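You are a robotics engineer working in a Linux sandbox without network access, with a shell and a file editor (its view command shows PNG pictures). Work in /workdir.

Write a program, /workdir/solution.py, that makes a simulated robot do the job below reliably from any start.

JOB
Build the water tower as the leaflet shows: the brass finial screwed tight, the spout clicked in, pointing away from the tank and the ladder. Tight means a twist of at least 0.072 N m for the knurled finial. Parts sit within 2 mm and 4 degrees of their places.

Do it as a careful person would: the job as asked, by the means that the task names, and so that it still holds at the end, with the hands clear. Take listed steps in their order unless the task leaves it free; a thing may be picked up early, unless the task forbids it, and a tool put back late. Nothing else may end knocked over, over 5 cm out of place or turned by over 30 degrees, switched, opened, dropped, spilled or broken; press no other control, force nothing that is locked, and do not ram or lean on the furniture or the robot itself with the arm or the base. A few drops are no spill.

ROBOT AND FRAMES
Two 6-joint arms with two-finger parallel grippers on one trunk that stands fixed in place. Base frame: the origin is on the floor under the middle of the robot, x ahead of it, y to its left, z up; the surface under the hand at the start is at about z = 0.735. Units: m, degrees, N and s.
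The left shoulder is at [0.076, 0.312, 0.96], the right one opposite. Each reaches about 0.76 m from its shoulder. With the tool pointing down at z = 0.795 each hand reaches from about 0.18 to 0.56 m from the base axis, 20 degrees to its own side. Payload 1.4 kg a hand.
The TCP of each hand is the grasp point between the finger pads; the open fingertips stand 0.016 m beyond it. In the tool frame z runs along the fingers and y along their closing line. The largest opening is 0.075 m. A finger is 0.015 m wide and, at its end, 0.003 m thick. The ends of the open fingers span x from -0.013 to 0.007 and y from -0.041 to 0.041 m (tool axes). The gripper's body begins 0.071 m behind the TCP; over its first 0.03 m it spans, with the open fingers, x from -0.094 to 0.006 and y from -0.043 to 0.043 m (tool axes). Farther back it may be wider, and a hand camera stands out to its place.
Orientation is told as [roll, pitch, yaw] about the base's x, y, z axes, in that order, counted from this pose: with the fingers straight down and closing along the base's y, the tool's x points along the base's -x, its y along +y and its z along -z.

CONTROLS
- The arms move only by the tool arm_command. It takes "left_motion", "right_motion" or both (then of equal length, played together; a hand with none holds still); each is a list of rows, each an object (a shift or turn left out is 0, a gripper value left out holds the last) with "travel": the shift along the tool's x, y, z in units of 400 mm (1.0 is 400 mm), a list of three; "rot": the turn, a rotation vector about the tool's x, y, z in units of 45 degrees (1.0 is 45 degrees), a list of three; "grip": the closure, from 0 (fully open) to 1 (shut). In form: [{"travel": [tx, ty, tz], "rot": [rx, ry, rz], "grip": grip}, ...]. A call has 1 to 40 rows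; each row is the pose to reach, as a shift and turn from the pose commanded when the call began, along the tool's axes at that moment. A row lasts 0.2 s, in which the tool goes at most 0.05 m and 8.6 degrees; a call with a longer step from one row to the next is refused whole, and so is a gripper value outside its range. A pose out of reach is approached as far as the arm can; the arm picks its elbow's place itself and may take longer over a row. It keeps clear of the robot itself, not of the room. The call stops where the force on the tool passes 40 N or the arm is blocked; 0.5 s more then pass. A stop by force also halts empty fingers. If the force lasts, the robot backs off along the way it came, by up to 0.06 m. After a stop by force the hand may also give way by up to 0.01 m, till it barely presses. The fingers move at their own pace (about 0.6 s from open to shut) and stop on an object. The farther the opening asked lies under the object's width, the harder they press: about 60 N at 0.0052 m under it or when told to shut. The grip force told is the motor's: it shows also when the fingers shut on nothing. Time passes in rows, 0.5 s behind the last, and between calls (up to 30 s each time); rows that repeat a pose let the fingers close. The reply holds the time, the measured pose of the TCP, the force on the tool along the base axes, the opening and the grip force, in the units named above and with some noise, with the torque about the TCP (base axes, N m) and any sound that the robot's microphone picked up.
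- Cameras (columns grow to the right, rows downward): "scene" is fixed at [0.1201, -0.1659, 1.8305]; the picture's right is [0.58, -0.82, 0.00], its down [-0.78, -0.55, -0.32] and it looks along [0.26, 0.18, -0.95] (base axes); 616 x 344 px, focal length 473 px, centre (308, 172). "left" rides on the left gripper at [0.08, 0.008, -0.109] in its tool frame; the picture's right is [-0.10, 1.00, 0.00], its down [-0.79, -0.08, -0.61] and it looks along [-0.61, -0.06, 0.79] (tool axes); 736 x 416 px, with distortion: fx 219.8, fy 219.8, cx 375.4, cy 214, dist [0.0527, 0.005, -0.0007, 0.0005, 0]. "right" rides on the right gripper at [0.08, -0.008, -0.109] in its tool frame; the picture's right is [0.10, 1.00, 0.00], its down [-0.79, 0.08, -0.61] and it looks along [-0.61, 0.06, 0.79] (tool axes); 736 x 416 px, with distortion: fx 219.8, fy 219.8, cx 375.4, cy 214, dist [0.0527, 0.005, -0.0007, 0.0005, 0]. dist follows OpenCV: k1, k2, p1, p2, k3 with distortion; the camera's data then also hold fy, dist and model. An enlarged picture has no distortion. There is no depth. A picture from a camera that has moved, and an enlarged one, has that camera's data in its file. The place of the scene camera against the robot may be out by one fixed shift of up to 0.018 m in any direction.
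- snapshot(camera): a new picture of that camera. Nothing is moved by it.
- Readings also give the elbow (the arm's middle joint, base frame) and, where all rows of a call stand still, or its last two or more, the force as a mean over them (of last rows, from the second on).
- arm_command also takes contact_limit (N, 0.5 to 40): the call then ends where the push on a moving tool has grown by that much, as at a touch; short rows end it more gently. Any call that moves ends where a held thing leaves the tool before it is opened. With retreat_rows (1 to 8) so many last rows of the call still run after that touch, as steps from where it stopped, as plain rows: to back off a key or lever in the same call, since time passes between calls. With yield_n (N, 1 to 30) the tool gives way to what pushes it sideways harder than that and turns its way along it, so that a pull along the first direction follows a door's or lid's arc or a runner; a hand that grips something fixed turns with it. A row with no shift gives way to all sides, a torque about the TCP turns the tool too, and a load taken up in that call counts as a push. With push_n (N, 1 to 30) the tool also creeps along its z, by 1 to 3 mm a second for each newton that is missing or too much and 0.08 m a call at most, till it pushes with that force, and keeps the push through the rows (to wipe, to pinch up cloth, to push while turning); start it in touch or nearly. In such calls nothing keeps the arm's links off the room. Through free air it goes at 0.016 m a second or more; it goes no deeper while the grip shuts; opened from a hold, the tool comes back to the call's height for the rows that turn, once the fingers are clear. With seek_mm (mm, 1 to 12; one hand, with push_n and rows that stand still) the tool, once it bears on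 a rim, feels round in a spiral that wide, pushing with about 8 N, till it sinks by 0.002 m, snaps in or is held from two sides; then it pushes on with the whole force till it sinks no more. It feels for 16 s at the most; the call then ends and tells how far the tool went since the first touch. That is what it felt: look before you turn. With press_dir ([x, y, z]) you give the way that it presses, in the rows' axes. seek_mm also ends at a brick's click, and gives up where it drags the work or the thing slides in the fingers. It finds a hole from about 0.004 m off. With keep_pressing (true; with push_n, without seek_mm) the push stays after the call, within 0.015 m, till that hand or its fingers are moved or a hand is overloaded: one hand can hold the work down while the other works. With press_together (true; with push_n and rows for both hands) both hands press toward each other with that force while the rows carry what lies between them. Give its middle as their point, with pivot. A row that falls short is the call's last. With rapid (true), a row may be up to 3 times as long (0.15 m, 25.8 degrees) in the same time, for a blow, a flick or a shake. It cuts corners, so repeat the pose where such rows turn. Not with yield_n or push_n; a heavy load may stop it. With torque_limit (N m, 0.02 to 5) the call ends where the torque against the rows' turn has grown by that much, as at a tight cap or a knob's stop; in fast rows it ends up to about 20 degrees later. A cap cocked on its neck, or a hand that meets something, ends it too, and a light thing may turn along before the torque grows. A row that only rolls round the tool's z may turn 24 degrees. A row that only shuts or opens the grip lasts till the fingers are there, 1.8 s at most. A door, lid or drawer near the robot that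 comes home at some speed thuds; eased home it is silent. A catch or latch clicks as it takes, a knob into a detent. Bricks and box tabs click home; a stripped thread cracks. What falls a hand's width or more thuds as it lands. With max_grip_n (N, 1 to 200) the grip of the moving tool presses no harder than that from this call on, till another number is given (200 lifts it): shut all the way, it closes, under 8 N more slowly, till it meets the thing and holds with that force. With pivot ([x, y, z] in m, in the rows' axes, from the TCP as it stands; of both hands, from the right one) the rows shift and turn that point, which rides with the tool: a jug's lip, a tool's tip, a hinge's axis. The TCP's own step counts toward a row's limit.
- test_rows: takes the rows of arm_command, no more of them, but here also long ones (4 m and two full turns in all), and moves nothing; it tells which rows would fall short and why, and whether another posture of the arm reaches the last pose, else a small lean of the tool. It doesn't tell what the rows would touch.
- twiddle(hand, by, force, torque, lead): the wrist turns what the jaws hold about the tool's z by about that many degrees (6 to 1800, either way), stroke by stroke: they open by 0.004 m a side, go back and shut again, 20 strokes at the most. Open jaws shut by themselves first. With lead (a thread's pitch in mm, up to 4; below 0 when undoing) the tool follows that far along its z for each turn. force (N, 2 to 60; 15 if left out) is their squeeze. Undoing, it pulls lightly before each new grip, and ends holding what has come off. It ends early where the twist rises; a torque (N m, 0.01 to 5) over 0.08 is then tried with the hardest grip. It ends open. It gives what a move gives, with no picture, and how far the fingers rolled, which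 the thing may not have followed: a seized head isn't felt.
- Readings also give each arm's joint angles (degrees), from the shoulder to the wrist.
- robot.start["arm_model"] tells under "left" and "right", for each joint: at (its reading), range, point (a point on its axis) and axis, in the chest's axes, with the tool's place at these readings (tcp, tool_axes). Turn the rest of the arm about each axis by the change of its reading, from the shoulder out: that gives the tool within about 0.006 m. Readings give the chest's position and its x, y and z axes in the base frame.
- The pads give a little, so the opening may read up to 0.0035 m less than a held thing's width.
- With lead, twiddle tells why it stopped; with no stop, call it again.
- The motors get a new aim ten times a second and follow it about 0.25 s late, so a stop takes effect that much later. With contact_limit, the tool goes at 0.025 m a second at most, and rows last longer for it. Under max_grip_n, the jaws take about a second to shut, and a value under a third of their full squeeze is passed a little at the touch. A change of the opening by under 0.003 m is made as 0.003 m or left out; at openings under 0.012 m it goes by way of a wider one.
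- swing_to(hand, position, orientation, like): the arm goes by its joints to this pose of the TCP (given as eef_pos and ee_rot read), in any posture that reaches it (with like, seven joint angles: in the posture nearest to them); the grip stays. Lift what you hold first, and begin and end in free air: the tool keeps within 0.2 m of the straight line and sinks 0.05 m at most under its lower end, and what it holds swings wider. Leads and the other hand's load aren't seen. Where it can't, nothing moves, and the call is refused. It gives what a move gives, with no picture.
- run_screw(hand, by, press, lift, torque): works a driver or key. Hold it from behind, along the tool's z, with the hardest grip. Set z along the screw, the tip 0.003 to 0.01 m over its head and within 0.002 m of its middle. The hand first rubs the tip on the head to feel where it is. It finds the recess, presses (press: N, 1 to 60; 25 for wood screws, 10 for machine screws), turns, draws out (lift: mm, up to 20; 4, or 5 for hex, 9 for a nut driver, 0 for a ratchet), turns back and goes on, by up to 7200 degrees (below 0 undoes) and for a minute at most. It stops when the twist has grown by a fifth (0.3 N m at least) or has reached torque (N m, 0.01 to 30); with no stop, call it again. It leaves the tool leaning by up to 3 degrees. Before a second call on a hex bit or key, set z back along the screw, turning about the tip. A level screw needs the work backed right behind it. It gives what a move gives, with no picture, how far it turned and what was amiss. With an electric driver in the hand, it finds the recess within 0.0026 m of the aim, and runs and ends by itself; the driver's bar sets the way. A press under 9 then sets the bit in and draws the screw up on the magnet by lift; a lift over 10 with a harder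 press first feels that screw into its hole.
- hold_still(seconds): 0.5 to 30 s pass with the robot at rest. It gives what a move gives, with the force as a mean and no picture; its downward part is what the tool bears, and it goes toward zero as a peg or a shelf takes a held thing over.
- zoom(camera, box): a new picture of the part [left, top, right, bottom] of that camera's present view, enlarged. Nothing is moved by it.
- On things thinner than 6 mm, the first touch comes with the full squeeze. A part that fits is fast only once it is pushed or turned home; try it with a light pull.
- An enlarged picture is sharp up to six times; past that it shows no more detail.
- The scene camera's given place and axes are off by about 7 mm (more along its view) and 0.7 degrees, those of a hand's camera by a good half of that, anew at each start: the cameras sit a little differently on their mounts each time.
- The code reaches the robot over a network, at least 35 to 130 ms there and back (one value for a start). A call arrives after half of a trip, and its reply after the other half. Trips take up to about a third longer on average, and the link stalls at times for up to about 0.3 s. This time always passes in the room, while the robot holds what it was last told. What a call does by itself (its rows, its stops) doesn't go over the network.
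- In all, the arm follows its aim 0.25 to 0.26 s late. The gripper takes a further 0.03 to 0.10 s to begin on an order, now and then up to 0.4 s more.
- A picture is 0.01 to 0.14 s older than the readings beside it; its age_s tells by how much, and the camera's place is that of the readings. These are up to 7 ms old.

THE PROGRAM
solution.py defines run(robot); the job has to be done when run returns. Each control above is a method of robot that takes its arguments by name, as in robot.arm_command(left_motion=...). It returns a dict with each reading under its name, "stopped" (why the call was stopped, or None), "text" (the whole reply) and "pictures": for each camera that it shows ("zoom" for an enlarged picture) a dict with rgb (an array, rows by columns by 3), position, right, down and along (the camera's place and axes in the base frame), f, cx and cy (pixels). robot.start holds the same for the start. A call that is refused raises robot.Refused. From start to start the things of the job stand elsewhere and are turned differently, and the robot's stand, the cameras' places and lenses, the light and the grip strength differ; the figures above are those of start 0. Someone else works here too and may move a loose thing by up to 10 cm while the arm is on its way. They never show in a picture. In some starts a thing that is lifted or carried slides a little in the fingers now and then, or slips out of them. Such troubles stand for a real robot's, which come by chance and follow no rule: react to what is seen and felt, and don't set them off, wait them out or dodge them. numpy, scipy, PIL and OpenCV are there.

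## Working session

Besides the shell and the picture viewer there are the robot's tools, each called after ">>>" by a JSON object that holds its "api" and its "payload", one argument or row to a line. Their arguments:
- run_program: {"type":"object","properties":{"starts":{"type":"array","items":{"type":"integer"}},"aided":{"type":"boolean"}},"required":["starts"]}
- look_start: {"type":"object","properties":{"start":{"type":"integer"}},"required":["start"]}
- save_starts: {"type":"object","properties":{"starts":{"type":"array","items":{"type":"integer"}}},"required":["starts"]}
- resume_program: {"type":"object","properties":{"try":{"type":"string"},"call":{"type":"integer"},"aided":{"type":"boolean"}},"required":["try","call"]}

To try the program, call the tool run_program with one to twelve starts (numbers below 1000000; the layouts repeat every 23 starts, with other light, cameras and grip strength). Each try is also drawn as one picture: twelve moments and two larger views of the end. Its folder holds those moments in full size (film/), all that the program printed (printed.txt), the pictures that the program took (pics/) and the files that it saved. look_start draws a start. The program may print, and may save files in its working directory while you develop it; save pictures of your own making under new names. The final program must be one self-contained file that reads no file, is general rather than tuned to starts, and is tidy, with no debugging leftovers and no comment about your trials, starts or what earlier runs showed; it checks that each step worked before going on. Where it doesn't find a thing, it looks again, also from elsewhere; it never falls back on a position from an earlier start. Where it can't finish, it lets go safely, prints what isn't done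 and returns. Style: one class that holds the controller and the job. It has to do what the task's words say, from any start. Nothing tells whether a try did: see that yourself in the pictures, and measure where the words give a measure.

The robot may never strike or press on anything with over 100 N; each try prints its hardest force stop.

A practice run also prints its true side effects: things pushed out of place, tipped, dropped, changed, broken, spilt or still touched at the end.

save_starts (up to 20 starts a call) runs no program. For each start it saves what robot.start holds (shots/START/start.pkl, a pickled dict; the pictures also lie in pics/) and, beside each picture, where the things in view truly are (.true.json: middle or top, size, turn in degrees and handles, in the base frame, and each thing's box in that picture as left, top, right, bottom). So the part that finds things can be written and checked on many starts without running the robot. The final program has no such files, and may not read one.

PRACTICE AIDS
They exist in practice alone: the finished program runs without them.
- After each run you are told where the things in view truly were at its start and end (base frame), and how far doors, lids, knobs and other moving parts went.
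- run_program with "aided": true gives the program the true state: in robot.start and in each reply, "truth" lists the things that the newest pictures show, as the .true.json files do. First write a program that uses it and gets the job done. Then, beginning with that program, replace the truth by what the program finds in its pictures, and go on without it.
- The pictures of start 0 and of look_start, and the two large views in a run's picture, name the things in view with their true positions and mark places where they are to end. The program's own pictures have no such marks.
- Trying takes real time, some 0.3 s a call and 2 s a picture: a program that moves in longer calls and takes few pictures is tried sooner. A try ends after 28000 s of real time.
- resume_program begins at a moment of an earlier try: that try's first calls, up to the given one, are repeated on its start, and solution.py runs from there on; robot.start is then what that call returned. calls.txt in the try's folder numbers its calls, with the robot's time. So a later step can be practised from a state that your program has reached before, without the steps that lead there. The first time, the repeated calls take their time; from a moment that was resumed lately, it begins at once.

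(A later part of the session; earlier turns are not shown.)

```bash
cd /workdir && awk -F'[][]' '$2>=690 && $2<=852' runs/050_start48/log.txt | grep -v "fit look\|fit identify" | cut -c1-170 | head -150
```

```text
[690]   fit refit 0.76/319 [ 0.1 -0.2 -0.2 -0.3  0.   0.1] sd [0.  0.3 0.1 0.3 0.1 0.2]
[691] trim r n1 lag [-0.2  0.7  1.8  0.4 -0.1  0.5] F [-4.9 -4.7  2. ] w33.9 tcp [-53.5 290.9  36.5]
[692] trim r n1 lag [-0.8  0.1 -0.   0.1 -0.1  0.6] F [-2.  -1.7  0.7] w33.9 tcp [-55.1 289.7  33.6]
[693] trim r n1 lag [-0.8 -0.  -0.8  0.1 -0.1  0.6] F [-2.1 -2.4  0. ] w33.9 tcp [-55.1 289.7  33.6]
[694] trim r n1 lag [-1.6 -0.8 -2.8 -0.   0.2  0.5] F [ 5.4  4.2 -1.1] w33.9 tcp [-55.8 289.1  32.4]
[695] set_jaws r n4 lag [-0.  -0.2 -0.1  0.1  0.2  0.1] F [-0.3  0.6  0.5] w13.3 tcp [-54.2 289.7  35.1]
[696] pick r n4 lag [-0.4 -0.8 -3.6  0.1  0.2  0.1] F [ 1.7  1.9 -1.7] w13.3 part (-54.7,299.6,15.2;t0.6,y-0.4)
[697]   fit check_hold 0.73/310 [-0.1 -0.   0.6 -0.2 -0.3  0.4] sd [0.  0.2 0.1 0.3 0.1 0.3]
[697]   fit check_hold 0.74/310 [-0.1 -0.1  0.6 -0.2 -0.3  0.4] sd [0.  0.2 0.1 0.3 0.1 0.3]
[697]   fit check_hold 0.78/315 [  1.  -11.7   2.3   5.5   0.3   0.2] sd [0.1 0.7 0.2 1.  0.1 0.3]
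[698] pick r n5 lag [-0.3  0.4 -2.9  0.1  0.2 -0.2] F [ 5.4  3.6 -0.4] w13.3 part (-54.8,286.0,48.2;t0.6,y-0.6)
[698] PLAN ladder right put az90/t50 (0.0,-59.0,8.0;t0.0,y0.0) w14 0.0s
[699] travel r n27 lag [-0.1 -0.5  1.  -0.5 -0.1  0.3] F [ 0.7 -1.2  0.6] w12.9 part (-0.2,-74.6,55.5;t0.5,y0.3)
[701]   fit check_hold 0.69/298 [ 0.1 -0.1  0.1 -0.1 -0.2  0. ] sd [0.  0.2 0.1 0.3 0.1 0.3]
[701]   fit check_hold 0.68/298 [ 0.1 -0.1  0.1 -0.1 -0.2  0. ] sd [0.  0.2 0.1 0.3 0.1 0.3]
[701]   fit check_hold 0.74/297 [ 0.1 -1.6  0.5 -0.3 -0.2  0.3] sd [0.1 0.7 0.2 1.  0.1 0.3]
[702] travel l n29 lag [-1.2  0.5  2.1 -0.2  0.  -0.3] F [-0.2 -0.3  1.1] w74.5 tcp [-129.     3.8  172.5]
[704]   fit register 0.80/450 [-0.6 -0.3  0.3  0.2 -0.2  0. ] sd [0.4 0.4 0.3 0.1 0.1 0.1]
[705] set_down r n5 lag [-1.  -1.2 -0.6 -0.2  0.1  0. ] F [-1.6 -0.3  1.3] w12.9 part (-1.1,-60.4,22.2;t0.2,y0.0)
[706] lower r n1 lag [-0.8 -1.1 -0.4 -0.2  0.1  0. ] F [-0.4  0.5  3.1] w12.9 part (-1.0,-60.3,18.4;t0.2,y0.0)
[707]   fit register 0.78/262 [ 0.3 -0.3 -0.2  0.   0.   0.1] sd [0.1 0.3 0.1 0.1 0.1 0.1]
[707]   fit check_hold 0.74/297 [ 0.  -0.1 -0.  -0.1 -0.1  0.2] sd [0.  0.2 0.1 0.3 0.1 0.3]
[707]   fit check_hold 0.73/300 [ 0.  -0.1  0.  -0.  -0.1  0.1] sd [0.  0.2 0.1 0.3 0.1 0.3]
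[707]   fit check_hold 0.74/297 [ 0.1 -0.4  0.1 -0.2 -0.1  0.1] sd [0.1 0.8 0.2 1.1 0.1 0.3]
[708]   fit register 0.75/450 [ 0.2  1.3 -0.5 -0.1 -0.1 -0.6] sd [0.3 0.3 0.2 0.1 0.1 0.1]
[708]   fit measure 0.83/301 [ 0.5  0.1  0.2 -0.3 -0.   0. ] sd [0.5 0.3 0.3 0.1 0.  0. ]
[709] trim r n1 lag [-1.2 -1.6 -0.6 -0.4  0.1 -0.1] F [-0.1 -0.1  1.8] w12.9 part (-0.6,-59.8,18.7;t0.3,y-0.1)
[710] trim r n1 lag [-1.2 -1.7 -1.1 -0.6  0.  -0.1] F [-3.9 -0.2  1.4] w12.9 part (-0.2,-59.4,18.3;t0.3,y-0.0)
[711] trim r n1 lag [-0.8 -1.4 -0.6 -0.1  0.  -0.4] F [-4.9  0.4  0.6] w12.9 part (0.2,-58.7,19.2;t0.4,y-0.2)
[712] bear r n19 lag [ 0.   2.9  7.1  1.8  0.3 -0.4] F [-4.8 -1.3  6.7] w12.9 part (-2.3,-57.8,13.1;t1.2,y-0.4)
[713] bear r n22 lag [ 0.3  4.1  7.3  2.2 -0.  -0.3] F [ 3.1 -2.   6.7] w12.9 part (-1.9,-56.4,13.4;t1.5,y-0.3)
[714] lower r n4 lag [-1.7  1.  -2.2  0.7  0.3 -0.3] F [ 0.3  0.6 -1.5] w12.9 part (-4.0,-60.3,16.8;t0.7,y-0.3)
[715]   fit register 0.80/270 [ 0.3 -0.   0.6 -0.1 -0.1  0. ] sd [0.1 0.3 0.1 0.1 0.1 0.1]
[715]   fit check_hold 0.68/300 [-0.2  0.  -0.3  0.3 -0.  -0.1] sd [0.  0.2 0.1 0.3 0.1 0.3]
[715]   fit check_hold 0.67/299 [-0.2  0.1 -0.4  0.3 -0.  -0.1] sd [0.  0.2 0.1 0.3 0.1 0.3]
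[715]   fit check_hold 0.74/297 [-0.1  0.  -0.6  2.1  0.1 -0.1] sd [0.1 0.8 0.2 1.  0.1 0.3]
[716]   fit register 0.75/450 [-0.4  0.6  0.3 -0.  -0.1 -0. ] sd [0.3 0.3 0.2 0.1 0.1 0.1]
[716]   fit measure 0.80/294 [ 0.7 -0.1  0.3 -0.2 -0.   0. ] sd [0.4 0.3 0.3 0.1 0.  0. ]
[717] trim r n2 lag [-1.2 -0.1 -1.1  0.3  0.3 -0.3] F [-0.9  1.8 -1. ] w12.9 part (-0.0,-60.4,19.7;t0.4,y0.0)
[718] trim r n1 lag [-0.4 -0.8 -0.5  0.   0.2 -0.3] F [ 1.1  0.7 -0.1] w12.9 part (0.8,-60.3,19.6;t0.4,y-0.0)
[719] trim r n1 lag [-1.5 -1.4 -1.5 -0.2  0.3 -0.3] F [ 4.   0.1 -0.1] w12.9 part (-1.0,-60.3,18.1;t0.4,y0.0)
[720] trim r n1 lag [-0.8 -1.2 -0.7 -0.2  0.2 -0.2] F [-4.8  0.7  2.2] w12.9 part (0.2,-59.3,19.4;t0.1,y0.1)
[721]   fit register 0.76/263 [-0.3 -0.8 -0.4  0.   0.1 -0. ] sd [0.1 0.3 0.1 0.1 0.1 0.1]
[721]   fit check_hold 0.73/298 [-0.4 -0.1 -0.5  0.  -0.   0. ] sd [0.  0.2 0.1 0.3 0.1 0.3]
[721]   fit check_hold 0.72/298 [-0.4 -0.1 -0.5  0.1 -0.   0. ] sd [0.  0.2 0.1 0.3 0.1 0.3]
[721]   fit check_hold 0.76/294 [-0.3 -1.1 -0.4  0.9  0.   0.1] sd [0.1 0.8 0.2 1.1 0.1 0.3]
[722]   fit register 0.76/450 [ 0.4  0.1 -0.1 -0.   0.1 -0. ] sd [0.3 0.3 0.2 0.1 0.1 0.1]
[722]   fit measure 0.81/298 [ 0.6 -0.6  0.3  0.1 -0.   0. ] sd [0.5 0.3 0.3 0.1 0.  0. ]
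[723] trim r n1 lag [-1.3 -0.8 -1.  -0.2  0.1 -0.1] F [-0.3 -0.2  1.2] w12.9 part (-0.5,-58.7,18.7;t0.1,y0.1)
[724] trim r n1 lag [-0.7 -0.9 -0.4 -0.2 -0.  -0.1] F [-4.3  0.5  0.8] w12.9 part (0.4,-59.1,19.4;t0.2,y0.0)
[725] bear r n19 lag [ 0.2  2.9  7.2  1.9 -0.2 -0.4] F [ 0.4 -2.5  6.6] w12.9 part (-1.8,-57.7,13.2;t1.1,y-0.4)
[726] bear r n22 lag [ 0.7  3.8  7.1  2.   0.  -0.3] F [-3.5 -0.3  7.6] w12.9 part (-1.5,-56.8,13.1;t1.2,y-0.3)
[727] lower r n4 lag [-1.5  1.  -2.4  0.6  0.5 -0.2] F [ 0.6  0.5 -2.4] w12.9 part (-4.0,-60.4,16.6;t1.0,y-0.2)
[728]   fit register 0.81/267 [ 0.4  0.3  0.6  0.  -0.1  0. ] sd [0.1 0.3 0.1 0.1 0.1 0.1]
[728]   fit check_hold 0.65/300 [-0.2 -0.  -0.4  0.1  0.1 -0.1] sd [0.  0.2 0.1 0.3 0.1 0.3]
[728]   fit check_hold 0.66/301 [-0.2 -0.  -0.4  0.2  0.1 -0.1] sd [0.  0.2 0.1 0.3 0.1 0.3]
[728]   fit check_hold 0.71/299 [-0.2 -0.5 -0.5  1.6  0.1 -0.1] sd [0.1 0.7 0.2 1.  0.1 0.3]
[729]   fit register 0.75/450 [-0.1  0.1  0.2  0.  -0.   0. ] sd [0.3 0.3 0.2 0.1 0.1 0.1]
[729]   fit measure 0.81/293 [ 0.8 -0.2  0.2 -0.1 -0.   0. ] sd [0.4 0.3 0.3 0.1 0.  0. ]
[730] trim r n2 lag [-2.   0.2 -2.1  0.2  0.4 -0.1] F [ 5.5 -0.5 -2. ] w12.9 part (-0.9,-60.2,18.8;t0.4,y0.1)
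[731] trim r n1 lag [-1.8 -1.2 -2.  -0.1  0.3 -0.2] F [-1.9  0.7  0.7] w12.9 part (-0.1,-61.0,18.9;t0.4,y-0.1)
[732] trim r n1 lag [-1.5 -1.4 -2.  -0.3  0.1 -0.2] F [0.7 0.  0.2] w12.9 part (0.3,-60.1,18.9;t0.4,y-0.0)
[733] trim r n1 lag [ 0.4 -1.2 -0.7 -0.4 -0.1 -0.1] F [-4.2  0.   1.3] w12.9 part (2.0,-59.5,20.1;t0.4,y0.1)
[734]   fit register 0.76/267 [-0.3  0.4 -0.5 -0.   0.1  0.1] sd [0.1 0.3 0.1 0.1 0.1 0.1]
[734]   fit check_hold 0.72/297 [-0.4 -0.2 -0.6 -0.  -0.   0.1] sd [0.  0.2 0.1 0.3 0.1 0.3]
[734]   fit check_hold 0.71/296 [-0.4 -0.1 -0.6 -0.  -0.   0.1] sd [0.  0.2 0.1 0.3 0.1 0.3]
[734]   fit check_hold 0.74/294 [-0.3 -1.3 -0.4  1.2  0.   0. ] sd [0.1 0.8 0.2 1.  0.1 0.3]
[735]   fit register 0.75/450 [ 0.1 -0.4 -0.5  0.   0.   0.1] sd [0.3 0.3 0.2 0.1 0.1 0.1]
[735]   fit measure 0.80/293 [ 0.6 -0.4  0.3 -0.  -0.   0. ] sd [0.5 0.3 0.3 0.1 0.  0. ]
[736] trim r n1 lag [-0.4 -1.2 -0.6 -0.3  0.  -0. ] F [-0.6 -0.1  1.1] w12.9 part (-0.8,-59.0,19.2;t0.2,y0.0)
[737] trim r n1 lag [-1.2 -1.3 -0.8 -0.1  0.2 -0. ] F [-3.9  0.2  0.7] w12.9 part (-1.2,-59.0,18.8;t0.2,y0.0)
[738] trim r n1 lag [-1.7 -1.3 -0.9 -0.   0.3  0. ] F [-3.7  0.3  0.3] w12.9 part (-1.1,-59.0,18.8;t0.2,y0.0)
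[739] trim r n1 lag [-2.1 -0.9 -1.6 -0.   0.2 -0. ] F [ 0.  -0.5 -1.3] w12.9 part (-0.9,-58.7,18.1;t0.1,y-0.0)
[740]   fit register 0.78/264 [ 0.4 -0.   0.4 -0.1 -0.1 -0.1] sd [0.1 0.3 0.1 0.1 0.1 0.1]
[740]   fit check_hold 0.72/299 [-0.2 -0.1 -0.5 -0.  -0.   0.1] sd [0.  0.2 0.1 0.3 0.1 0.3]
[740]   fit check_hold 0.73/299 [-0.2 -0.1 -0.5  0.  -0.   0.1] sd [0.  0.2 0.1 0.3 0.1 0.3]
[740]   fit check_hold 0.73/296 [-0.2 -0.9 -0.4  0.2 -0.   0.1] sd [0.1 0.8 0.2 1.1 0.1 0.3]
[741]   fit register 0.76/450 [-0.   0.3  0.  -0.  -0.  -0.1] sd [0.3 0.3 0.2 0.1 0.1 0.1]
[741]   fit measure 0.81/295 [ 0.9 -0.1  0.5 -0.  -0.   0. ] sd [0.5 0.3 0.3 0.1 0.  0. ]
[742] trim r n1 lag [-1.  -0.9 -0.9  0.1 -0.   0.1] F [-2.8  0.8  0.5] w12.9 part (1.0,-59.0,19.5;t0.3,y0.1)
[743] trim r n1 lag [-0.4 -0.4 -0.4  0.2 -0.2  0.1] F [0.2 0.5 0.3] w12.9 part (0.9,-58.5,19.6;t0.3,y0.1)
[744] trim r n1 lag [-0.3  0.  -0.1  0.3 -0.1  0.2] F [-3.9  0.   0.4] w12.9 part (0.4,-58.4,19.5;t0.1,y0.1)
[745] trim r n1 lag [ 0.1  0.2  0.3  0.4 -0.2  0.3] F [-1.4  0.2  0.5] w12.9 part (0.5,-58.6,19.5;t0.2,y0.1)
[746] bear r n18 lag [ 0.1  3.3  7.1  1.7  0.  -0.4] F [-2.7 -2.7  7.7] w12.9 part (-1.5,-57.7,13.1;t0.9,y-0.8)
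[747] bear r n22 lag [ 0.3  4.1  6.8  2.   0.2 -0.4] F [-3.3 -2.1  6.1] w12.9 part (-1.4,-56.8,12.8;t1.3,y-0.8)
[748] lower r n4 lag [-2.   1.2 -1.8  0.7  0.5 -0.2] F [ 0.9 -0.9 -2.9] w12.9 part (-4.0,-60.4,17.3;t1.0,y-0.6)
[749]   fit register 0.82/266 [-0.  -0.2  0.5  0.1 -0.   0.1] sd [0.1 0.3 0.1 0.1 0.1 0.1]
[749]   fit check_hold 0.66/299 [-0.4 -0.1 -0.8  0.1  0.   0. ] sd [0.  0.2 0.1 0.3 0.1 0.3]
[749]   fit check_hold 0.67/299 [-0.4 -0.1 -0.8  0.1  0.   0. ] sd [0.  0.2 0.1 0.3 0.1 0.3]
[749]   fit check_hold 0.72/295 [-0.4 -1.4 -0.7  1.9  0.   0.1] sd [0.1 0.8 0.2 1.  0.1 0.3]
[750]   fit register 0.77/450 [ 0.  0.  0. -0.  0. -0.] sd [0.3 0.3 0.2 0.1 0.1 0.1]
[750]   fit measure 0.79/285 [ 0.7 -0.6  0.3 -0.  -0.   0. ] sd [0.4 0.3 0.3 0.1 0.  0. ]
[751] trim r n2 lag [-0.2 -0.3  0.1  0.3  0.2 -0.3] F [-6.5  1.8  1.7] w12.9 part (1.5,-60.9,20.4;t0.5,y-0.1)
[752] trim r n1 lag [-2.3 -0.4 -1.3 -0.1  0.3 -0.2] F [ 4.2 -1.2 -1.3] w12.9 part (-1.8,-59.9,17.9;t0.5,y0.0)
[753] trim r n1 lag [-2.2 -1.3 -1.2 -0.3  0.2 -0.3] F [-1.7 -0.3  0. ] w12.9 part (-0.6,-60.4,18.5;t0.4,y-0.1)
[754] trim r n1 lag [-0.9 -1.2 -0.5 -0.3 -0.1  0.1] F [-4.3  0.5  0.4] w12.9 part (1.0,-59.5,19.5;t0.3,y0.4)
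[755]   fit register 0.74/260 [-0.  -0.9 -1.   0.1  0.1 -0.1] sd [0.1 0.3 0.1 0.1 0.1 0.1]
[755]   fit check_hold 0.73/296 [-0.3 -0.2 -0.6 -0.1  0.   0.1] sd [0.  0.2 0.1 0.3 0.1 0.3]
[755]   fit check_hold 0.73/295 [-0.3 -0.1 -0.6  0.1  0.   0.1] sd [0.  0.2 0.1 0.3 0.1 0.3]
[755]   fit check_hold 0.76/295 [-0.3 -1.1 -0.4  0.6  0.1  0.1] sd [0.1 0.8 0.2 1.1 0.1 0.3]
[756]   fit register 0.76/450 [ 0.1  0.1 -0.1 -0.  -0.  -0. ] sd [0.3 0.3 0.2 0.1 0.1 0.1]
[756]   fit measure 0.81/296 [ 1.7 -0.3  0.3  0.1 -0.   0. ] sd [0.5 0.3 0.3 0.1 0.  0. ]
[757] trim r n1 lag [-1.4 -0.7 -1.7 -0.4  0.1  0.1] F [ 4.4 -0.7 -1.3] w12.9 part (-0.6,-58.6,17.8;t0.2,y0.0)
[758] trim r n1 lag [-1.2 -0.4 -1.5 -0.2  0.1 -0.1] F [-2.7  0.8 -0.1] w12.9 part (-0.0,-58.5,18.9;t0.1,y-0.2)
[759] bear r n28 lag [-0.1  2.7  7.2  2.3  0.2 -0.3] F [ 4.1 -4.9  6.4] w12.9 part (-1.9,-57.2,14.1;t1.7,y-0.3)
[760] lower r n4 lag [-1.5  0.5 -1.5  0.9  0.5 -0.3] F [ 0.2 -0.1 -2.8] w12.9 part (-3.6,-60.2,17.6;t0.9,y-0.3)
[761]   fit register 0.80/269 [ 0.1  0.5  0.8 -0.  -0.1 -0. ] sd [0.1 0.3 0.1 0.1 0.1 0.1]
[761]   fit check_hold 0.68/298 [-0.6 -0.1 -1.   0.1  0.  -0. ] sd [0.  0.2 0.1 0.3 0.1 0.3]
[761]   fit check_hold 0.67/298 [-0.6 -0.  -1.1  0.2  0.  -0. ] sd [0.  0.2 0.1 0.3 0.1 0.3]
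[761]   fit check_hold 0.72/297 [-0.5 -1.  -1.1  2.2  0.1 -0.1] sd [0.1 0.8 0.2 1.  0.1 0.3]
[762]   fit register 0.73/450 [-0.   0.1  0.   0.  -0.   0.1] sd [0.3 0.3 0.2 0.1 0.1 0.1]
[762]   fit measure 0.80/296 [ 0.5 -0.7  0.5 -0.1 -0.   0. ] sd [0.4 0.3 0.3 0.1 0.  0. ]
[763] trim r n2 lag [-1.4 -0.1 -0.9  0.5  0.2 -0.1] F [ 5.6 -0.8 -0.1] w12.9 part (-0.2,-60.1,19.1;t0.5,y0.1)
[764] trim r n1 lag [ 0.  -0.7  0.2  0.2 -0.  -0.1] F [ 0.2 -0.5  0.8] w12.9 part (1.3,-60.2,20.0;t0.5,y0.1)
[765] trim r n1 lag [-1.8 -1.1 -1.1 -0.   0.1 -0. ] F [ 4.1 -1.2 -0.4] w12.9 part (-1.5,-60.0,18.0;t0.4,y0.1)
[766] trim r n1 lag [-1.9 -1.5 -1.   0.1  0.1 -0.1] F [-4.4 -0.2  0.4] w12.9 part (-0.8,-59.8,18.7;t0.0,y0.0)
[767]   fit register 0.77/261 [-0.4 -1.1 -1.   0.   0.1 -0.1] sd [0.1 0.3 0.1 0.1 0.1 0.1]
[767]   fit check_hold 0.71/299 [-0.3 -0.1 -0.5  0.   0.   0.1] sd [0.  0.2 0.1 0.3 0.1 0.3]
[767]   fit check_hold 0.71/300 [-0.3 -0.1 -0.6  0.   0.   0.1] sd [0.  0.2 0.1 0.3 0.1 0.3]
[767]   fit check_hold 0.72/295 [-0.2 -0.8 -0.5  0.3  0.   0.1] sd [0.1 0.8 0.2 1.1 0.1 0.3]
[768]   fit register 0.75/450 [ 0.  -0.1  0.   0.   0.   0. ] sd [0.3 0.3 0.2 0.1 0.1 0.1]
[768]   fit measure 0.79/295 [ 1.  -0.4  0.6  0.1 -0.   0. ] sd [0.5 0.3 0.3 0.1 0.  0. ]
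[769] trim r n1 lag [-0.9 -0.7  0.7  0.2 -0.2  0.1] F [-3.3  0.1  0.7] w12.9 part (1.0,-58.1,20.7;t0.3,y0.2)
[770] trim r n1 lag [-1.6 -0.6  0.6  0.2 -0.2  0.2] F [-0.1  0.5  1.5] w12.9 part (-0.5,-58.7,19.3;t0.1,y0.1)
[771] trim r n1 lag [-1.8 -0.4  0.8  0.2 -0.2  0.2] F [0.4 0.  0.5] w12.9 part (-0.5,-58.7,19.2;t0.1,y0.1)
[772] trim r n1 lag [-2.1 -0.2  0.   0.2  0.2  0.1] F [-6.1  1.   0.7] w12.9 part (-0.7,-58.7,18.2;t0.4,y-0.1)
[773] bear r n18 lag [ 0.6  3.2  7.5  1.7 -0.1 -0.2] F [-2.6 -1.1  7.9] w12.9 part (-2.2,-57.7,13.5;t0.9,y1.3)
[774] bear r n22 lag [ 0.5  3.8  7.6  2.1  0.1 -0.4] F [-4.4 -0.5  6.9] w12.9 part (-2.3,-56.9,13.7;t1.4,y1.0)
[775] lower r n4 lag [-1.   1.4 -0.8  0.5  0.2 -0.2] F [ 2.9 -0.9 -2.1] w12.9 part (-3.9,-60.2,18.2;t0.7,y1.2)
[776]   fit register 0.81/264 [ 0.5  0.9  1.2 -0.  -0.1  0.1] sd [0.1 0.3 0.1 0.1 0.1 0.1]
[776]   fit check_hold 0.73/300 [-0.5 -0.1 -0.8  0.1  0.   0. ] sd [0.  0.2 0.1 0.3 0.1 0.3]
[776]   fit check_hold 0.73/300 [-0.5 -0.  -0.8  0.2  0.   0. ] sd [0.  0.2 0.1 0.3 0.1 0.3]
[776]   fit check_hold 0.78/294 [-0.4 -0.9 -0.8  1.7  0.1 -0. ] sd [0.1 0.8 0.2 1.1 0.1 0.3]
[777]   fit register 0.74/450 [-0.  -0.   0.2  0.   0.1 -0. ] sd [0.3 0.3 0.2 0.1 0.1 0.1]
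[777]   fit measure 0.80/294 [ 0.7 -0.4  0.2 -0.1 -0.   0. ] sd [0.4 0.3 0.3 0.1 0.  0. ]
[778] trim r n2 lag [-2.  -0.2 -2.5  0.2  0.2  0.1] F [ 2.1 -0.5 -0.3] w12.9 part (-1.6,-61.1,17.0;t0.4,y0.4)
[779] trim r n1 lag [-2.1 -1.  -2.3 -0.   0.1  0. ] F [ 4.8 -0.2 -0.9] w12.9 part (-0.6,-60.6,18.4;t0.4,y0.1)
[780] trim r n1 lag [-2.4 -1.  -2.7 -0.2  0.1  0.1] F [ 3.8 -2.1 -1.1] w12.9 part (-0.6,-59.8,18.3;t0.4,y0.1)
[781] trim r n1 lag [-0.7 -0.8 -0.9 -0.1 -0.2  0.1] F [-6.1  1.   1.2] w12.9 part (1.5,-59.1,20.4;t0.3,y0.1)
[782]   fit register 0.76/263 [-0.6 -0.5 -0.9  0.   0.1  0. ] sd [0.1 0.3 0.1 0.1 0.1 0.1]
[782]   fit check_hold 0.76/299 [-0.2 -0.1 -0.5  0.  -0.   0.1] sd [0.  0.2 0.1 0.3 0.1 0.3]
[782]   fit check_hold 0.76/300 [-0.2 -0.1 -0.5  0.1 -0.   0.1] sd [0.  0.2 0.1 0.3 0.1 0.3]
[782]   fit check_hold 0.78/298 [-0.2 -0.8 -0.4  0.6  0.1  0.1] sd [0.1 0.8 0.2 1.1 0.1 0.3]
[783]   fit register 0.75/450 [ 0.3  0.3 -0.3 -0.1 -0.  -0.1] sd [0.3 0.3 0.2 0.1 0.1 0.1]
[783]   fit measure 0.76/294 [ 0.4 -0.3  0.5  0.1 -0.   0. ] sd [0.5 0.3 0.3 0.1 0.  0. ]
[784] trim r n1 lag [ 0.4 -0.6  0.6 -0.1 -0.3  0.1] F [0.6 0.6 0.7] w12.9 part (1.3,-58.8,20.6;t0.1,y0.0)
[785] trim r n1 lag [-0.5 -0.2  0.1 -0.2 -0.1  0.1] F [ 0.1 -0.2  1.1] w12.9 part (-0.8,-58.6,18.9;t0.2,y0.0)
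[786] trim r n1 lag [-0.8 -0.7  0.4 -0.2  0.1  0. ] F [ 0.2 -0.9  0.4] w12.9 part (-0.7,-59.3,19.1;t0.2,y-0.1)
[787] trim r n1 lag [-1.1 -0.8  0.4 -0.2  0.2 -0. ] F [ 0.2 -0.6  0.6] w12.9 part (-0.7,-59.3,19.0;t0.2,y-0.1)
[788]   fit register 0.80/263 [ 0.8 -0.5  0.5  0.  -0.  -0.1] sd [0.1 0.3 0.1 0.1 0.1 0.1]
```

```bash
cd /workdir && awk -F'[][]' '$2>=788 && $2<=852' runs/050_start48/log.txt | grep "bear\|lower\|has_sunk" | cut -c1-170; cat src/h1_motion.py
```

```text
[794] bear r n26 lag [-0.3  3.9  6.2  2.3 -0.5  0. ] F [-4.2 -0.2  4.9] w12.9 part (-1.9,-56.0,13.1;t1.6,y0.0)
[795] lower r n4 lag [-1.6  1.6 -1.4  0.9 -0.1  0.2] F [ 0.4 -0.1 -2. ] w12.9 part (-3.4,-59.1,17.7;t0.4,y0.1)
[808] bear r n19 lag [-0.5  2.9  7.3  2.  -0.1 -0.2] F [ 2.2 -1.3  7. ] w12.9 part (-2.7,-57.8,13.2;t1.2,y-2.2)
[809] bear r n23 lag [-0.2  3.9  7.   2.  -0.1 -0.1] F [-3.2 -1.2  7.2] w12.9 part (-2.4,-56.9,12.9;t1.2,y-2.1)
[810] lower r n4 lag [-1.5  0.9 -1.1  0.7  0.4 -0.1] F [ 0.3 -0.2 -1.1] w12.9 part (-4.0,-60.6,17.9;t0.9,y-2.1)
[823] bear r n29 lag [ 2.1  2.8  6.4  1.6 -0.4 -0.1] F [ 0.8 -1.8  5.6] w12.9 part (0.5,-57.5,13.1;t0.9,y-0.1)
[824] lower r n4 lag [-1.3  1.  -1.2  0.7  0.5  0.1] F [ 0.4 -0.5 -1.5] w12.9 part (-3.4,-59.8,17.8;t0.8,y0.0)
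[833] bear r n18 lag [-0.3  2.1  6.5  1.2  0.  -0.1] F [ 0.4 -2.1  6.8] w12.9 part (-3.3,-57.8,12.3;t0.6,y0.7)
[834] bear r n22 lag [ 0.   3.4  6.5  2.2 -0.2 -0.3] F [ 3.7 -2.7  6.8] w12.9 part (-2.9,-56.0,12.5;t1.3,y0.6)
[835] lower r n4 lag [-2.1  1.3 -1.8  0.9  0.1 -0.2] F [ 3.7 -1.6 -2.1] w12.9 part (-5.3,-58.8,17.3;t0.5,y0.6)
[844] bear r n30 lag [ 1.1  1.7  2.4  0.7 -0.6 -0.3] F [-4.5  0.2  1.5] w12.9 part (-0.4,-59.0,9.0;t0.2,y-0.3)
[845] has_sunk r n1 lag [ 0.2  0.3 -0.1  0.2 -0.3 -0.1] F [ 3.3 -1.   0.3] w12.9 part (-0.1,-58.6,8.9;t0.5,y-0.4)
[847] lower r n2 lag [ 0.3 -0.   1.7  0.2 -0.3 -0.2] F [-1.1  0.   1.2] w12.9 part (-0.2,-59.0,8.2;t0.5,y-0.5)
# ---------------------------------------------------------------- the builder

BOARD_HEIGHT = 0.744
WIDEST = 75 * MM
SQUEEZE = 40.0
STROKE = 140
TWIST = 0.12
# How far a held part is looked for, first near, then farther, and in how many tries: across the camera's line of sight,
# along the closing line and along the line of sight (mm), about the closing line and about a round limb (degrees).
SLIDES = [((0.3, 0.35, 0, 0, 2), 1), ((3, 0.35, 0, 0, 8), 4), ((3, 0.35, 3, 6, 8), 8)]
GAZE = unit(np.array([-0.36, 0.0, 0.93]))
# Where a hand looks to calibrate itself: point toward its own side (mm), turn from the arm's plane, tilt (degrees).
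SIGHTINGS = [((-20, 60), 0, 15), ((0, 30), -45, 25), ((0, 110), 45, 10), ((0, 0), 15, 40), ((-40, 90), 20, 0),
             ((0, 70), -20, 35), ((-30, 20), -30, 10), ((20, 80), 30, 25)]
# Where to look for parts: hand, point, turn and tilt.
VANTAGES = [("right", (-90, -200), -15, 0), ("left", (-40, 260), 45, 0), ("right", (-40, -140), 15, 0),
            ("left", (20, 320), -45, 0), ("right", (70, -200), -15, 0), ("left", (-40, 260), -15, 0),
            ("right", (-40, -80), -45, 0), ("right", (-90, -380), -45, 20), ("left", (20, 260), 45, 0),
            ("left", (-90, 200), 45, 20), ("right", (-40, -320), 45, 0), ("left", (-40, 380), 45, 0),
            ("right", (-40, -260), -45, 0), ("left", (20, 140), -15, 0)]


class TowerBuilder:
    """Holds the controller of both arms and the steps of the job. All poses are in the board's frame."""

    def __init__(self, robot):
        self.robot = robot
        self.troubles = (RuntimeError, ValueError, cv2.error, robot.Refused)
        self.clicked, self.alarmed = False, False
        self.berth, self.poorest = 145 * MM, 0.45
        self.base = BOARD_FRAME
        self.rng = np.random.default_rng(0)
        start = robot.start
        views = {name: lens(picture) for name, picture in start["pictures"].items()}
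        self.stand = shift(*-locate_board(views.values(), BOARD_HEIGHT))
        self.hands = {name: SimpleNamespace(
            name=name, links=chain(start["arm_model"][name], start["chest position"]), flaws=FLAW_MEAN.copy(),
            doubt=np.diag(FLAW_SIGMA ** 2), sightings=[], drift=np.eye(4), optics=views[name], tint=None, grip=0.0,
            part=None, hold=None, span=0.0, parked=False, sure=False) for name in ("right", "left")}
        self.take_readings(start)
        for hand in self.hands.values():
            hand.aim = hand.read
            hand.mount = inv(hand.read) @ hand.optics.eye
        self.parts = [self.new_part("shaft", None, (0, 0, 8), (ROD_TOP, 14))]
        self.parts += [self.new_part("leg", home, (*seat, 8), (14,)) for home, seat in zip(LEG_HOLDERS, LEG_SEATS)]
        self.parts += [self.new_part("deck", None, (0, 0, 70), (ROD_TOP, 76)),
                       self.new_part("tank", None, (0, 0, 79), (ROD_TOP,)),
                       self.new_part("roof", None, (0, 0, 129), (ROD_TOP,)),
                       self.new_part("finial", None, (0, 0, 149), (ROD_TOP,)),
                       self.new_part("ladder", LADDER_HOLDER, (0, -59, 8), (14,)),
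                       self.new_part("spout", None, (0, 43, 73), (79,))]

    @staticmethod
    def new_part(name, home, seat, mouths):
        """A part with its seat in the tower and the heights at which its foot meets a hole or the rod (mm)."""
        return SimpleNamespace(kind=KINDS[name], pose=None if home is None else shift(home[0] * MM, home[1] * MM),
                               seat=shift(*np.multiply(seat, MM)), mouths=np.multiply(mouths, MM), fitted=False,
                               last_pose=None, moves=0)

    # ------------------------------------------------------------ readings and motion

    def take_readings(self, reply):
        self.clicked |= bool(re.search(r"heard.*(snap|click)", reply["text"]))
        for name, hand in self.hands.items():
            turn = Rotation.from_euler("xyz", reply[name + "_ee_rot"], degrees=True).as_matrix()
            hand.read = pose(turn @ DOWN, reply[name + "_eef_pos"])
            hand.q = backward(hand.links, hand.read[None])[0]
            if np.isnan(hand.q).any():
                hand.q = np.array(reply[name + "_joint angles"])[JOINTS] * DEG
            hand.width = reply[name + "_gripper_width"]

    def tools(self, hand, q):
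        return hand.drift @ true_tools(hand.links, hand.flaws, self.stand, q)

    def tool(self, hand):
        return self.tools(hand, hand.q)[0]

    def joints(self, hand, tools):
        return joint_readings(hand.links, hand.flaws, self.stand, inv(hand.drift) @ np.reshape(tools, (-1, 4, 4)))

    def held_pose(self, hand):
        return self.tool(hand) @ hand.hold

    def aimed(self, hand):
        """The pose that the hand is being told to hold."""
        q = backward(hand.links, hand.aim[None])
        return self.tools(hand, hand.q if np.isnan(q).any() else q)[0]

    def play(self, hand, aims, **options):
        """Commands the hand through poses given as the robot reads them."""
        hand.parked, aims = False, list(aims)
        while aims:
            steps = [gap(np.eye(4), inv(hand.aim) @ aim) for aim in aims[:40]]
            steps = list(itertools.takewhile(lambda step: np.linalg.norm(step[3:]) < 160 * DEG, steps))
            rows = [{"travel": list(s[:3] / 0.4), "rot": list(s[3:] / (45 * DEG)), "grip": hand.grip} for s in steps]
            reply = self.robot.arm_command(**{hand.name + "_motion": rows}, **options)
            self.take_readings(reply)
            hand.aim, aims = aims[len(rows) - 1], aims[len(rows):]
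            if reply["stopped"] or "out of reach" in reply["text"]:
                hand.aim = hand.read
                if "torque_limit" in options and "torque grew" in (reply["stopped"] or ""):
                    break
                self.berth += 20 * MM * ("other arm" in reply["text"])
                raise RuntimeError(f"the {hand.name} hand was stopped: {reply['stopped'] or 'out of reach'}")
        return reply

    def glide(self, hand, targets, step=8 * MM, **options):
        """Moves the tool in straight lines through the targets."""
        tools = [self.aimed(hand)]
        for target in targets:
            tools += between(tools[-1], target, step)
        q = self.joints(hand, tools[1:])
        if joint_room(hand.links, q).min() < 0:
            raise RuntimeError(f"the {hand.name} hand cannot reach that far")
        return self.play(hand, forward(hand.links, q)[0], **options)

    def set_jaws(self, hand, opening, squeeze=SQUEEZE):
        hand.grip = float(np.clip(1 - opening / WIDEST, 0, 1))
        self.play(hand, [hand.aim] * (1 if opening else 4), max_grip_n=squeeze)

    def other(self, hand):
        return self.hands["left" if hand.name == "right" else "right"]

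    def holder(self, part):
        return next((hand for hand in self.hands.values() if hand.part is part), None)

    def loose_things(self, without=None):
        return [p for p in self.parts if p.pose is not None and p is not without and not self.holder(p)]

    def arm_space(self, hand, q):
        """Planes of the solids that the hand and its forearm take up in this posture."""
        joints = carry(mount_pose(hand.links, hand.flaws, self.stand), forward(hand.links, q)[1][0])
        forearm = hull(np.vstack([joints[k] / MM + 55 * STAR for k in (2, 3)]), drawn=False)
        return [moved(HAND_SPACE, self.tools(hand, q)[0]).planes, forearm.planes]

    def skeleton(self, hand, q):
        """Points along the middle of the arm and the hand in these postures."""
        joints = carry(mount_pose(hand.links, hand.flaws, self.stand), forward(hand.links, q)[1])
        ends = (self.tools(hand, q) @ np.array([[-0.045, 0, -0.07, 1], [0, 0, 0, 1]]).T).transpose(0, 2, 1)[..., :3]
        knots = np.concatenate([joints[:, 1:5], ends], axis=1)
        return np.linspace(knots[:, :-1], knots[:, 1:], 8).reshape(-1, 3)

    def obstacles(self, hand, without=None):
        """Points on everything small, and the planes of the large solids."""
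        points = [carry(self.base, BASE_SKIN), FITTINGS_SKIN]
        points += [carry(p.pose, p.kind.skin) for p in self.loose_things(without)]
        walls = [BOARD.pieces[0].planes, TABLE, LEAFLET.pieces[0].planes,
                 moved(PEDESTAL, self.stand).planes] + [solid.planes for solid in CLUTTER]
        if hand is not None:
            other = self.other(hand)
            walls += self.arm_space(other, other.q)
            points += [carry(self.held_pose(other), other.part.kind.skin)] if other.part else []
        return np.vstack(points), walls

    def clearances(self, hand, solid, q, obstacles):
        """The room round the hand and the forearm in each of these postures, one at a time."""
        points, walls = obstacles
        tools = self.tools(hand, q)
        joints = carry(mount_pose(hand.links, hand.flaws, self.stand), forward(hand.links, q)[1])
        balls = np.stack([joints[:, 4], joints[:, 3], 0.75 * joints[:, 3] + 0.25 * joints[:, 2]], 1)
        room = np.minimum(wall_clearance(solid, tools, walls),
                          np.min([depth_outside(w, balls).min(1) for w in walls], axis=0) - LINK_RADIUS)
        for tool, centres, least in zip(tools, balls, room):
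            high = points[points[:, 2] > centres[:, 2].min() - LINK_RADIUS - 20 * MM]
            links = np.linalg.norm(high[:, None] - centres, axis=2).min(initial=1.0) - LINK_RADIUS
            yield min(least, links, point_clearance(solid, tool, points))

    @staticmethod
    def loaded(hand):
        return hand_solid(hand.width, [moved(hand.part.kind.box, hand.hold)] if hand.part else [])

    def way_out(self, hand, solid, q, obstacles):
        """A posture a short straight move from this one where the hand has more room, or the posture itself."""
        tool, here = self.tools(hand, q)[0], next(self.clearances(hand, solid, q[None], obstacles))
        back = unit(np.cross(EZ, tool[:3, 1]))
        best, most = q, here + 2 * MM
        for slope in np.arange(-20, 111, 26) * DEG if here < 18 * MM else ():
            steps = np.outer((8, 16, 24, 32), np.cos(slope) * back + np.sin(slope) * EZ) * MM
            way = self.joints(hand, [shift(*step) @ tool for step in steps])
            if joint_room(hand.links, way).min() > 1:
                rooms = list(self.clearances(hand, solid, way, obstacles))
                if min(rooms) > here - 1 * MM and rooms[-1] > most:
                    best, most = way[-1], rooms[-1]
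        return best

    def route(self, hand, end, margin=18 * MM):
        """Joint angles along a way to 'end' that keeps the margin except close to its ends, and the room on the way."""
        solid, obstacles = self.loaded(hand), self.obstacles(hand)
        ends = np.array([self.way_out(hand, solid, q, obstacles) for q in (hand.q, end)])
        first, last = (min(room, margin) - 1 * MM for room in self.clearances(hand, solid, ends, obstacles))
        ways = [ends]
        for count, aside, back in ((1, 0.04, 0), (2, 0.04, 0), (2, 0.04, 0), (1, 0.09, 0.12), (2, 0.06, 0.12)) * 80:
            shares = np.sort(self.rng.uniform(-0.2, 1.2, count)).clip(0, 1)[:, None]
            tools = self.tools(hand, ends[0] + shares * (ends[1] - ends[0]))
            tools[:, :3, 3] += np.c_[self.rng.normal(0, aside, (count, 2)), self.rng.uniform(0, 0.18 - back, count)]
            tools[:, :3, 3] -= tools[:, :3, 2] * self.rng.uniform(0, back, (count, 1))
            vias = np.clip(self.joints(hand, tools), hand.links.limits[:, 0] + 0.06, hand.links.limits[:, 1] - 0.06)
            if joint_room(hand.links, vias).min() > 1:
                ways.append(np.vstack([ends[0], vias, ends[1]]))
        ways.sort(key=lambda way: np.linalg.norm(np.diff(way, axis=0) * JOINT_LEVERS, axis=1).sum())
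        for way in ways:
            q, along = resample(way, 9 * MM)
            need = np.minimum(margin, np.minimum(first + 0.2 * along, last + 0.2 * (along[-1] - along)))
            order = self.rng.permutation(len(q))
            rooms = self.clearances(hand, solid, q[order], obstacles)
            if all(room >= least for room, least in zip(rooms, need[order])):
                q = resample(np.vstack([hand.q, way, end]), 1 * MM)[0]
                rooms = list(self.clearances(hand, solid, q[::8], obstacles))
                return q, minimum_filter1d(np.repeat(rooms, 8)[:len(q)], 50)
        return None

    def travel(self, hand, way):
        """Moves the arm along a route, slowly where there is little room."""
        if way is None:
            raise RuntimeError(f"no free way for the {hand.name} hand")
        q, rooms = way
        aims, hand.drift, hand.sure = forward(hand.links, q)[0], np.eye(4), False
        steps = np.linalg.norm(gaps(aims[:-1], aims[1:]).reshape(-1, 2, 3), axis=2) / (34 * MM, 6.5 * DEG)
        clock = np.r_[0, np.cumsum(steps.max(1) / np.clip(rooms[1:] / (20 * MM), 0.5, 1) ** 2)]
        ticks = np.r_[0.3, 0.9, np.arange(1.8, clock[-1] - 1.1, 0.9), clock[-1] - np.array([1.1, 0.5, 0.15, 0, 0])]
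        self.play(hand, aims[np.searchsorted(clock, np.sort(ticks.clip(0, clock[-1])))])
        hand.aim = nudge(hand.aim, 0.3 * gap(hand.aim, hand.read))

    def park(self, hand):
        if not hand.parked:
            side = 1 if hand.name == "left" else -1
            rest = shift(0.25, side * 0.47, 1.0) @ leaning(side * 40, 15)
            end = backward(hand.links, rest[None])[0]
            self.travel(hand, self.route(hand, end) or self.route(hand, end, 7 * MM))
            hand.parked = True

    def ready_jaws(self, hand, opening):
        """Sets the empty jaws for the next task, at rest if they might touch something here."""
        obstacles = self.obstacles(hand)
        if any(next(self.clearances(hand, hand_solid(width), hand.q[None], obstacles)) < 4 * MM
               for width in np.linspace(hand.width, opening, 7)[1:]):
            self.park(hand)
        self.set_jaws(hand, opening)

    def go(self, hand, tool):
        self.park(self.other(hand))
        end = self.joints(hand, hand.drift @ tool)
        if joint_room(hand.links, end)[0] < 0:
            raise RuntimeError(f"the {hand.name} hand cannot reach that far")
        self.travel(hand, self.route(hand, end[0]) or self.route(hand, end[0], 9 * MM))

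    @staticmethod
    def gazing(hand, point, azimuth, tilt, distance):
        """The tool pose whose camera looks at the point from this far, past the fingers."""
        return shift(*point) @ leaning(azimuth, tilt) @ shift(*(-hand.mount[:3, 3] - GAZE * distance))

    def face(self, hand, point, turn, tilt, distance, height):
        """Brings the hand's camera to look at a point from about the wanted side; tells whether it could."""
        self.park(self.other(hand))
        azimuth = heading(point - carry(self.stand, hand.links.points[0])) + turn
        options = sorted(itertools.product(range(-90, 91, 15), range(-20, 50, 10), (1, 1.15, 1.3, 1.5)),
                         key=lambda o: abs(o[0]) + 2 * abs(o[1]) + 150 * (o[2] - 1))
        q = self.joints(hand, [self.gazing(hand, point, azimuth + a, tilt + t, distance * d) for a, t, d in options])
        q = q[(joint_room(hand.links, q) > 5) & (self.tools(hand, np.nan_to_num(q))[:, 2, 3] > height)]
        rooms = self.clearances(hand, self.loaded(hand), q, self.obstacles(hand)) if len(q) else ()
        for end in itertools.islice((end for end, room in zip(q, rooms) if room > 15 * MM), 0, 12, 4):
            way = self.route(hand, end) or self.route(hand, end, 9 * MM)
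            if way:
                self.travel(hand, way)
                return True
        return False

    def posts(self, worker, frames):
        """Postures from which the other hand's camera sees the held part's foot at these poses, the best first."""
        hand, part = self.other(worker), worker.part
        tools = [frame @ inv(worker.hold) for frame in frames]
        middle = np.mean([frame[:3, 3] for frame in frames], axis=0)
        options = np.array(list(itertools.product(range(-150, 160, 10), range(10, 70, 10), (0.26, 0.3, 0.34, 0.38))))
        posts = np.array([self.gazing(hand, middle, *option) for option in options])
        q = self.joints(hand, posts)
        usable = joint_room(hand.links, q) > 5
        options, q, eyes = options[usable], q[usable], (posts[usable] @ hand.mount)[:, :3, 3]
        foot = part.kind.skin[part.kind.skin[:, 2] < 14 * MM][::3]
        standing = [(BASE, BOARD_FRAME, 0.0)] + [(p.kind.body, p.pose, 2 * MM) for p in self.loose_things()]
        own_sight = unit(frames[0][:3, 3] - (tools[0] @ worker.mount)[:3, 3])
        cost = 3 * (unit(frames[0][:3, 3] - eyes) @ own_sight) ** 2
        cost += 0.01 * np.abs(options[:, 1] - 35) + 5 * options[:, 2]
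        for frame, tool in zip(frames, tools):
            things = standing + self.hand_things(tool, worker.width, 1 * MM)
            cost += [3 / len(frames) * hidden(carry(frame, foot), eye, things).mean() for eye in eyes]
        work = self.joints(worker, tools + [backed_off(tools[-1], HOVER), shift(z=20 * MM) @ tools[0]])
        work = np.vstack([work[~np.isnan(work).any(1)], worker.q])
        points, walls = self.obstacles(hand)
        walls += [planes for posture in work for planes in self.arm_space(worker, posture)]
        q, solid, tools = q[np.argsort(cost)], hand_solid(opening_for(worker.span)), self.tools(worker, work)
        bones = KDTree(self.skeleton(worker, work))
        for end, room in zip(q, self.clearances(hand, hand_solid(WIDEST), q, (points, walls))):
            if (min(room, wall_clearance(solid, tools, self.arm_space(hand, end)).min()) > 15 * MM
                    and bones.query(self.skeleton(hand, end[None]))[0].min() > self.berth):
                yield end
```

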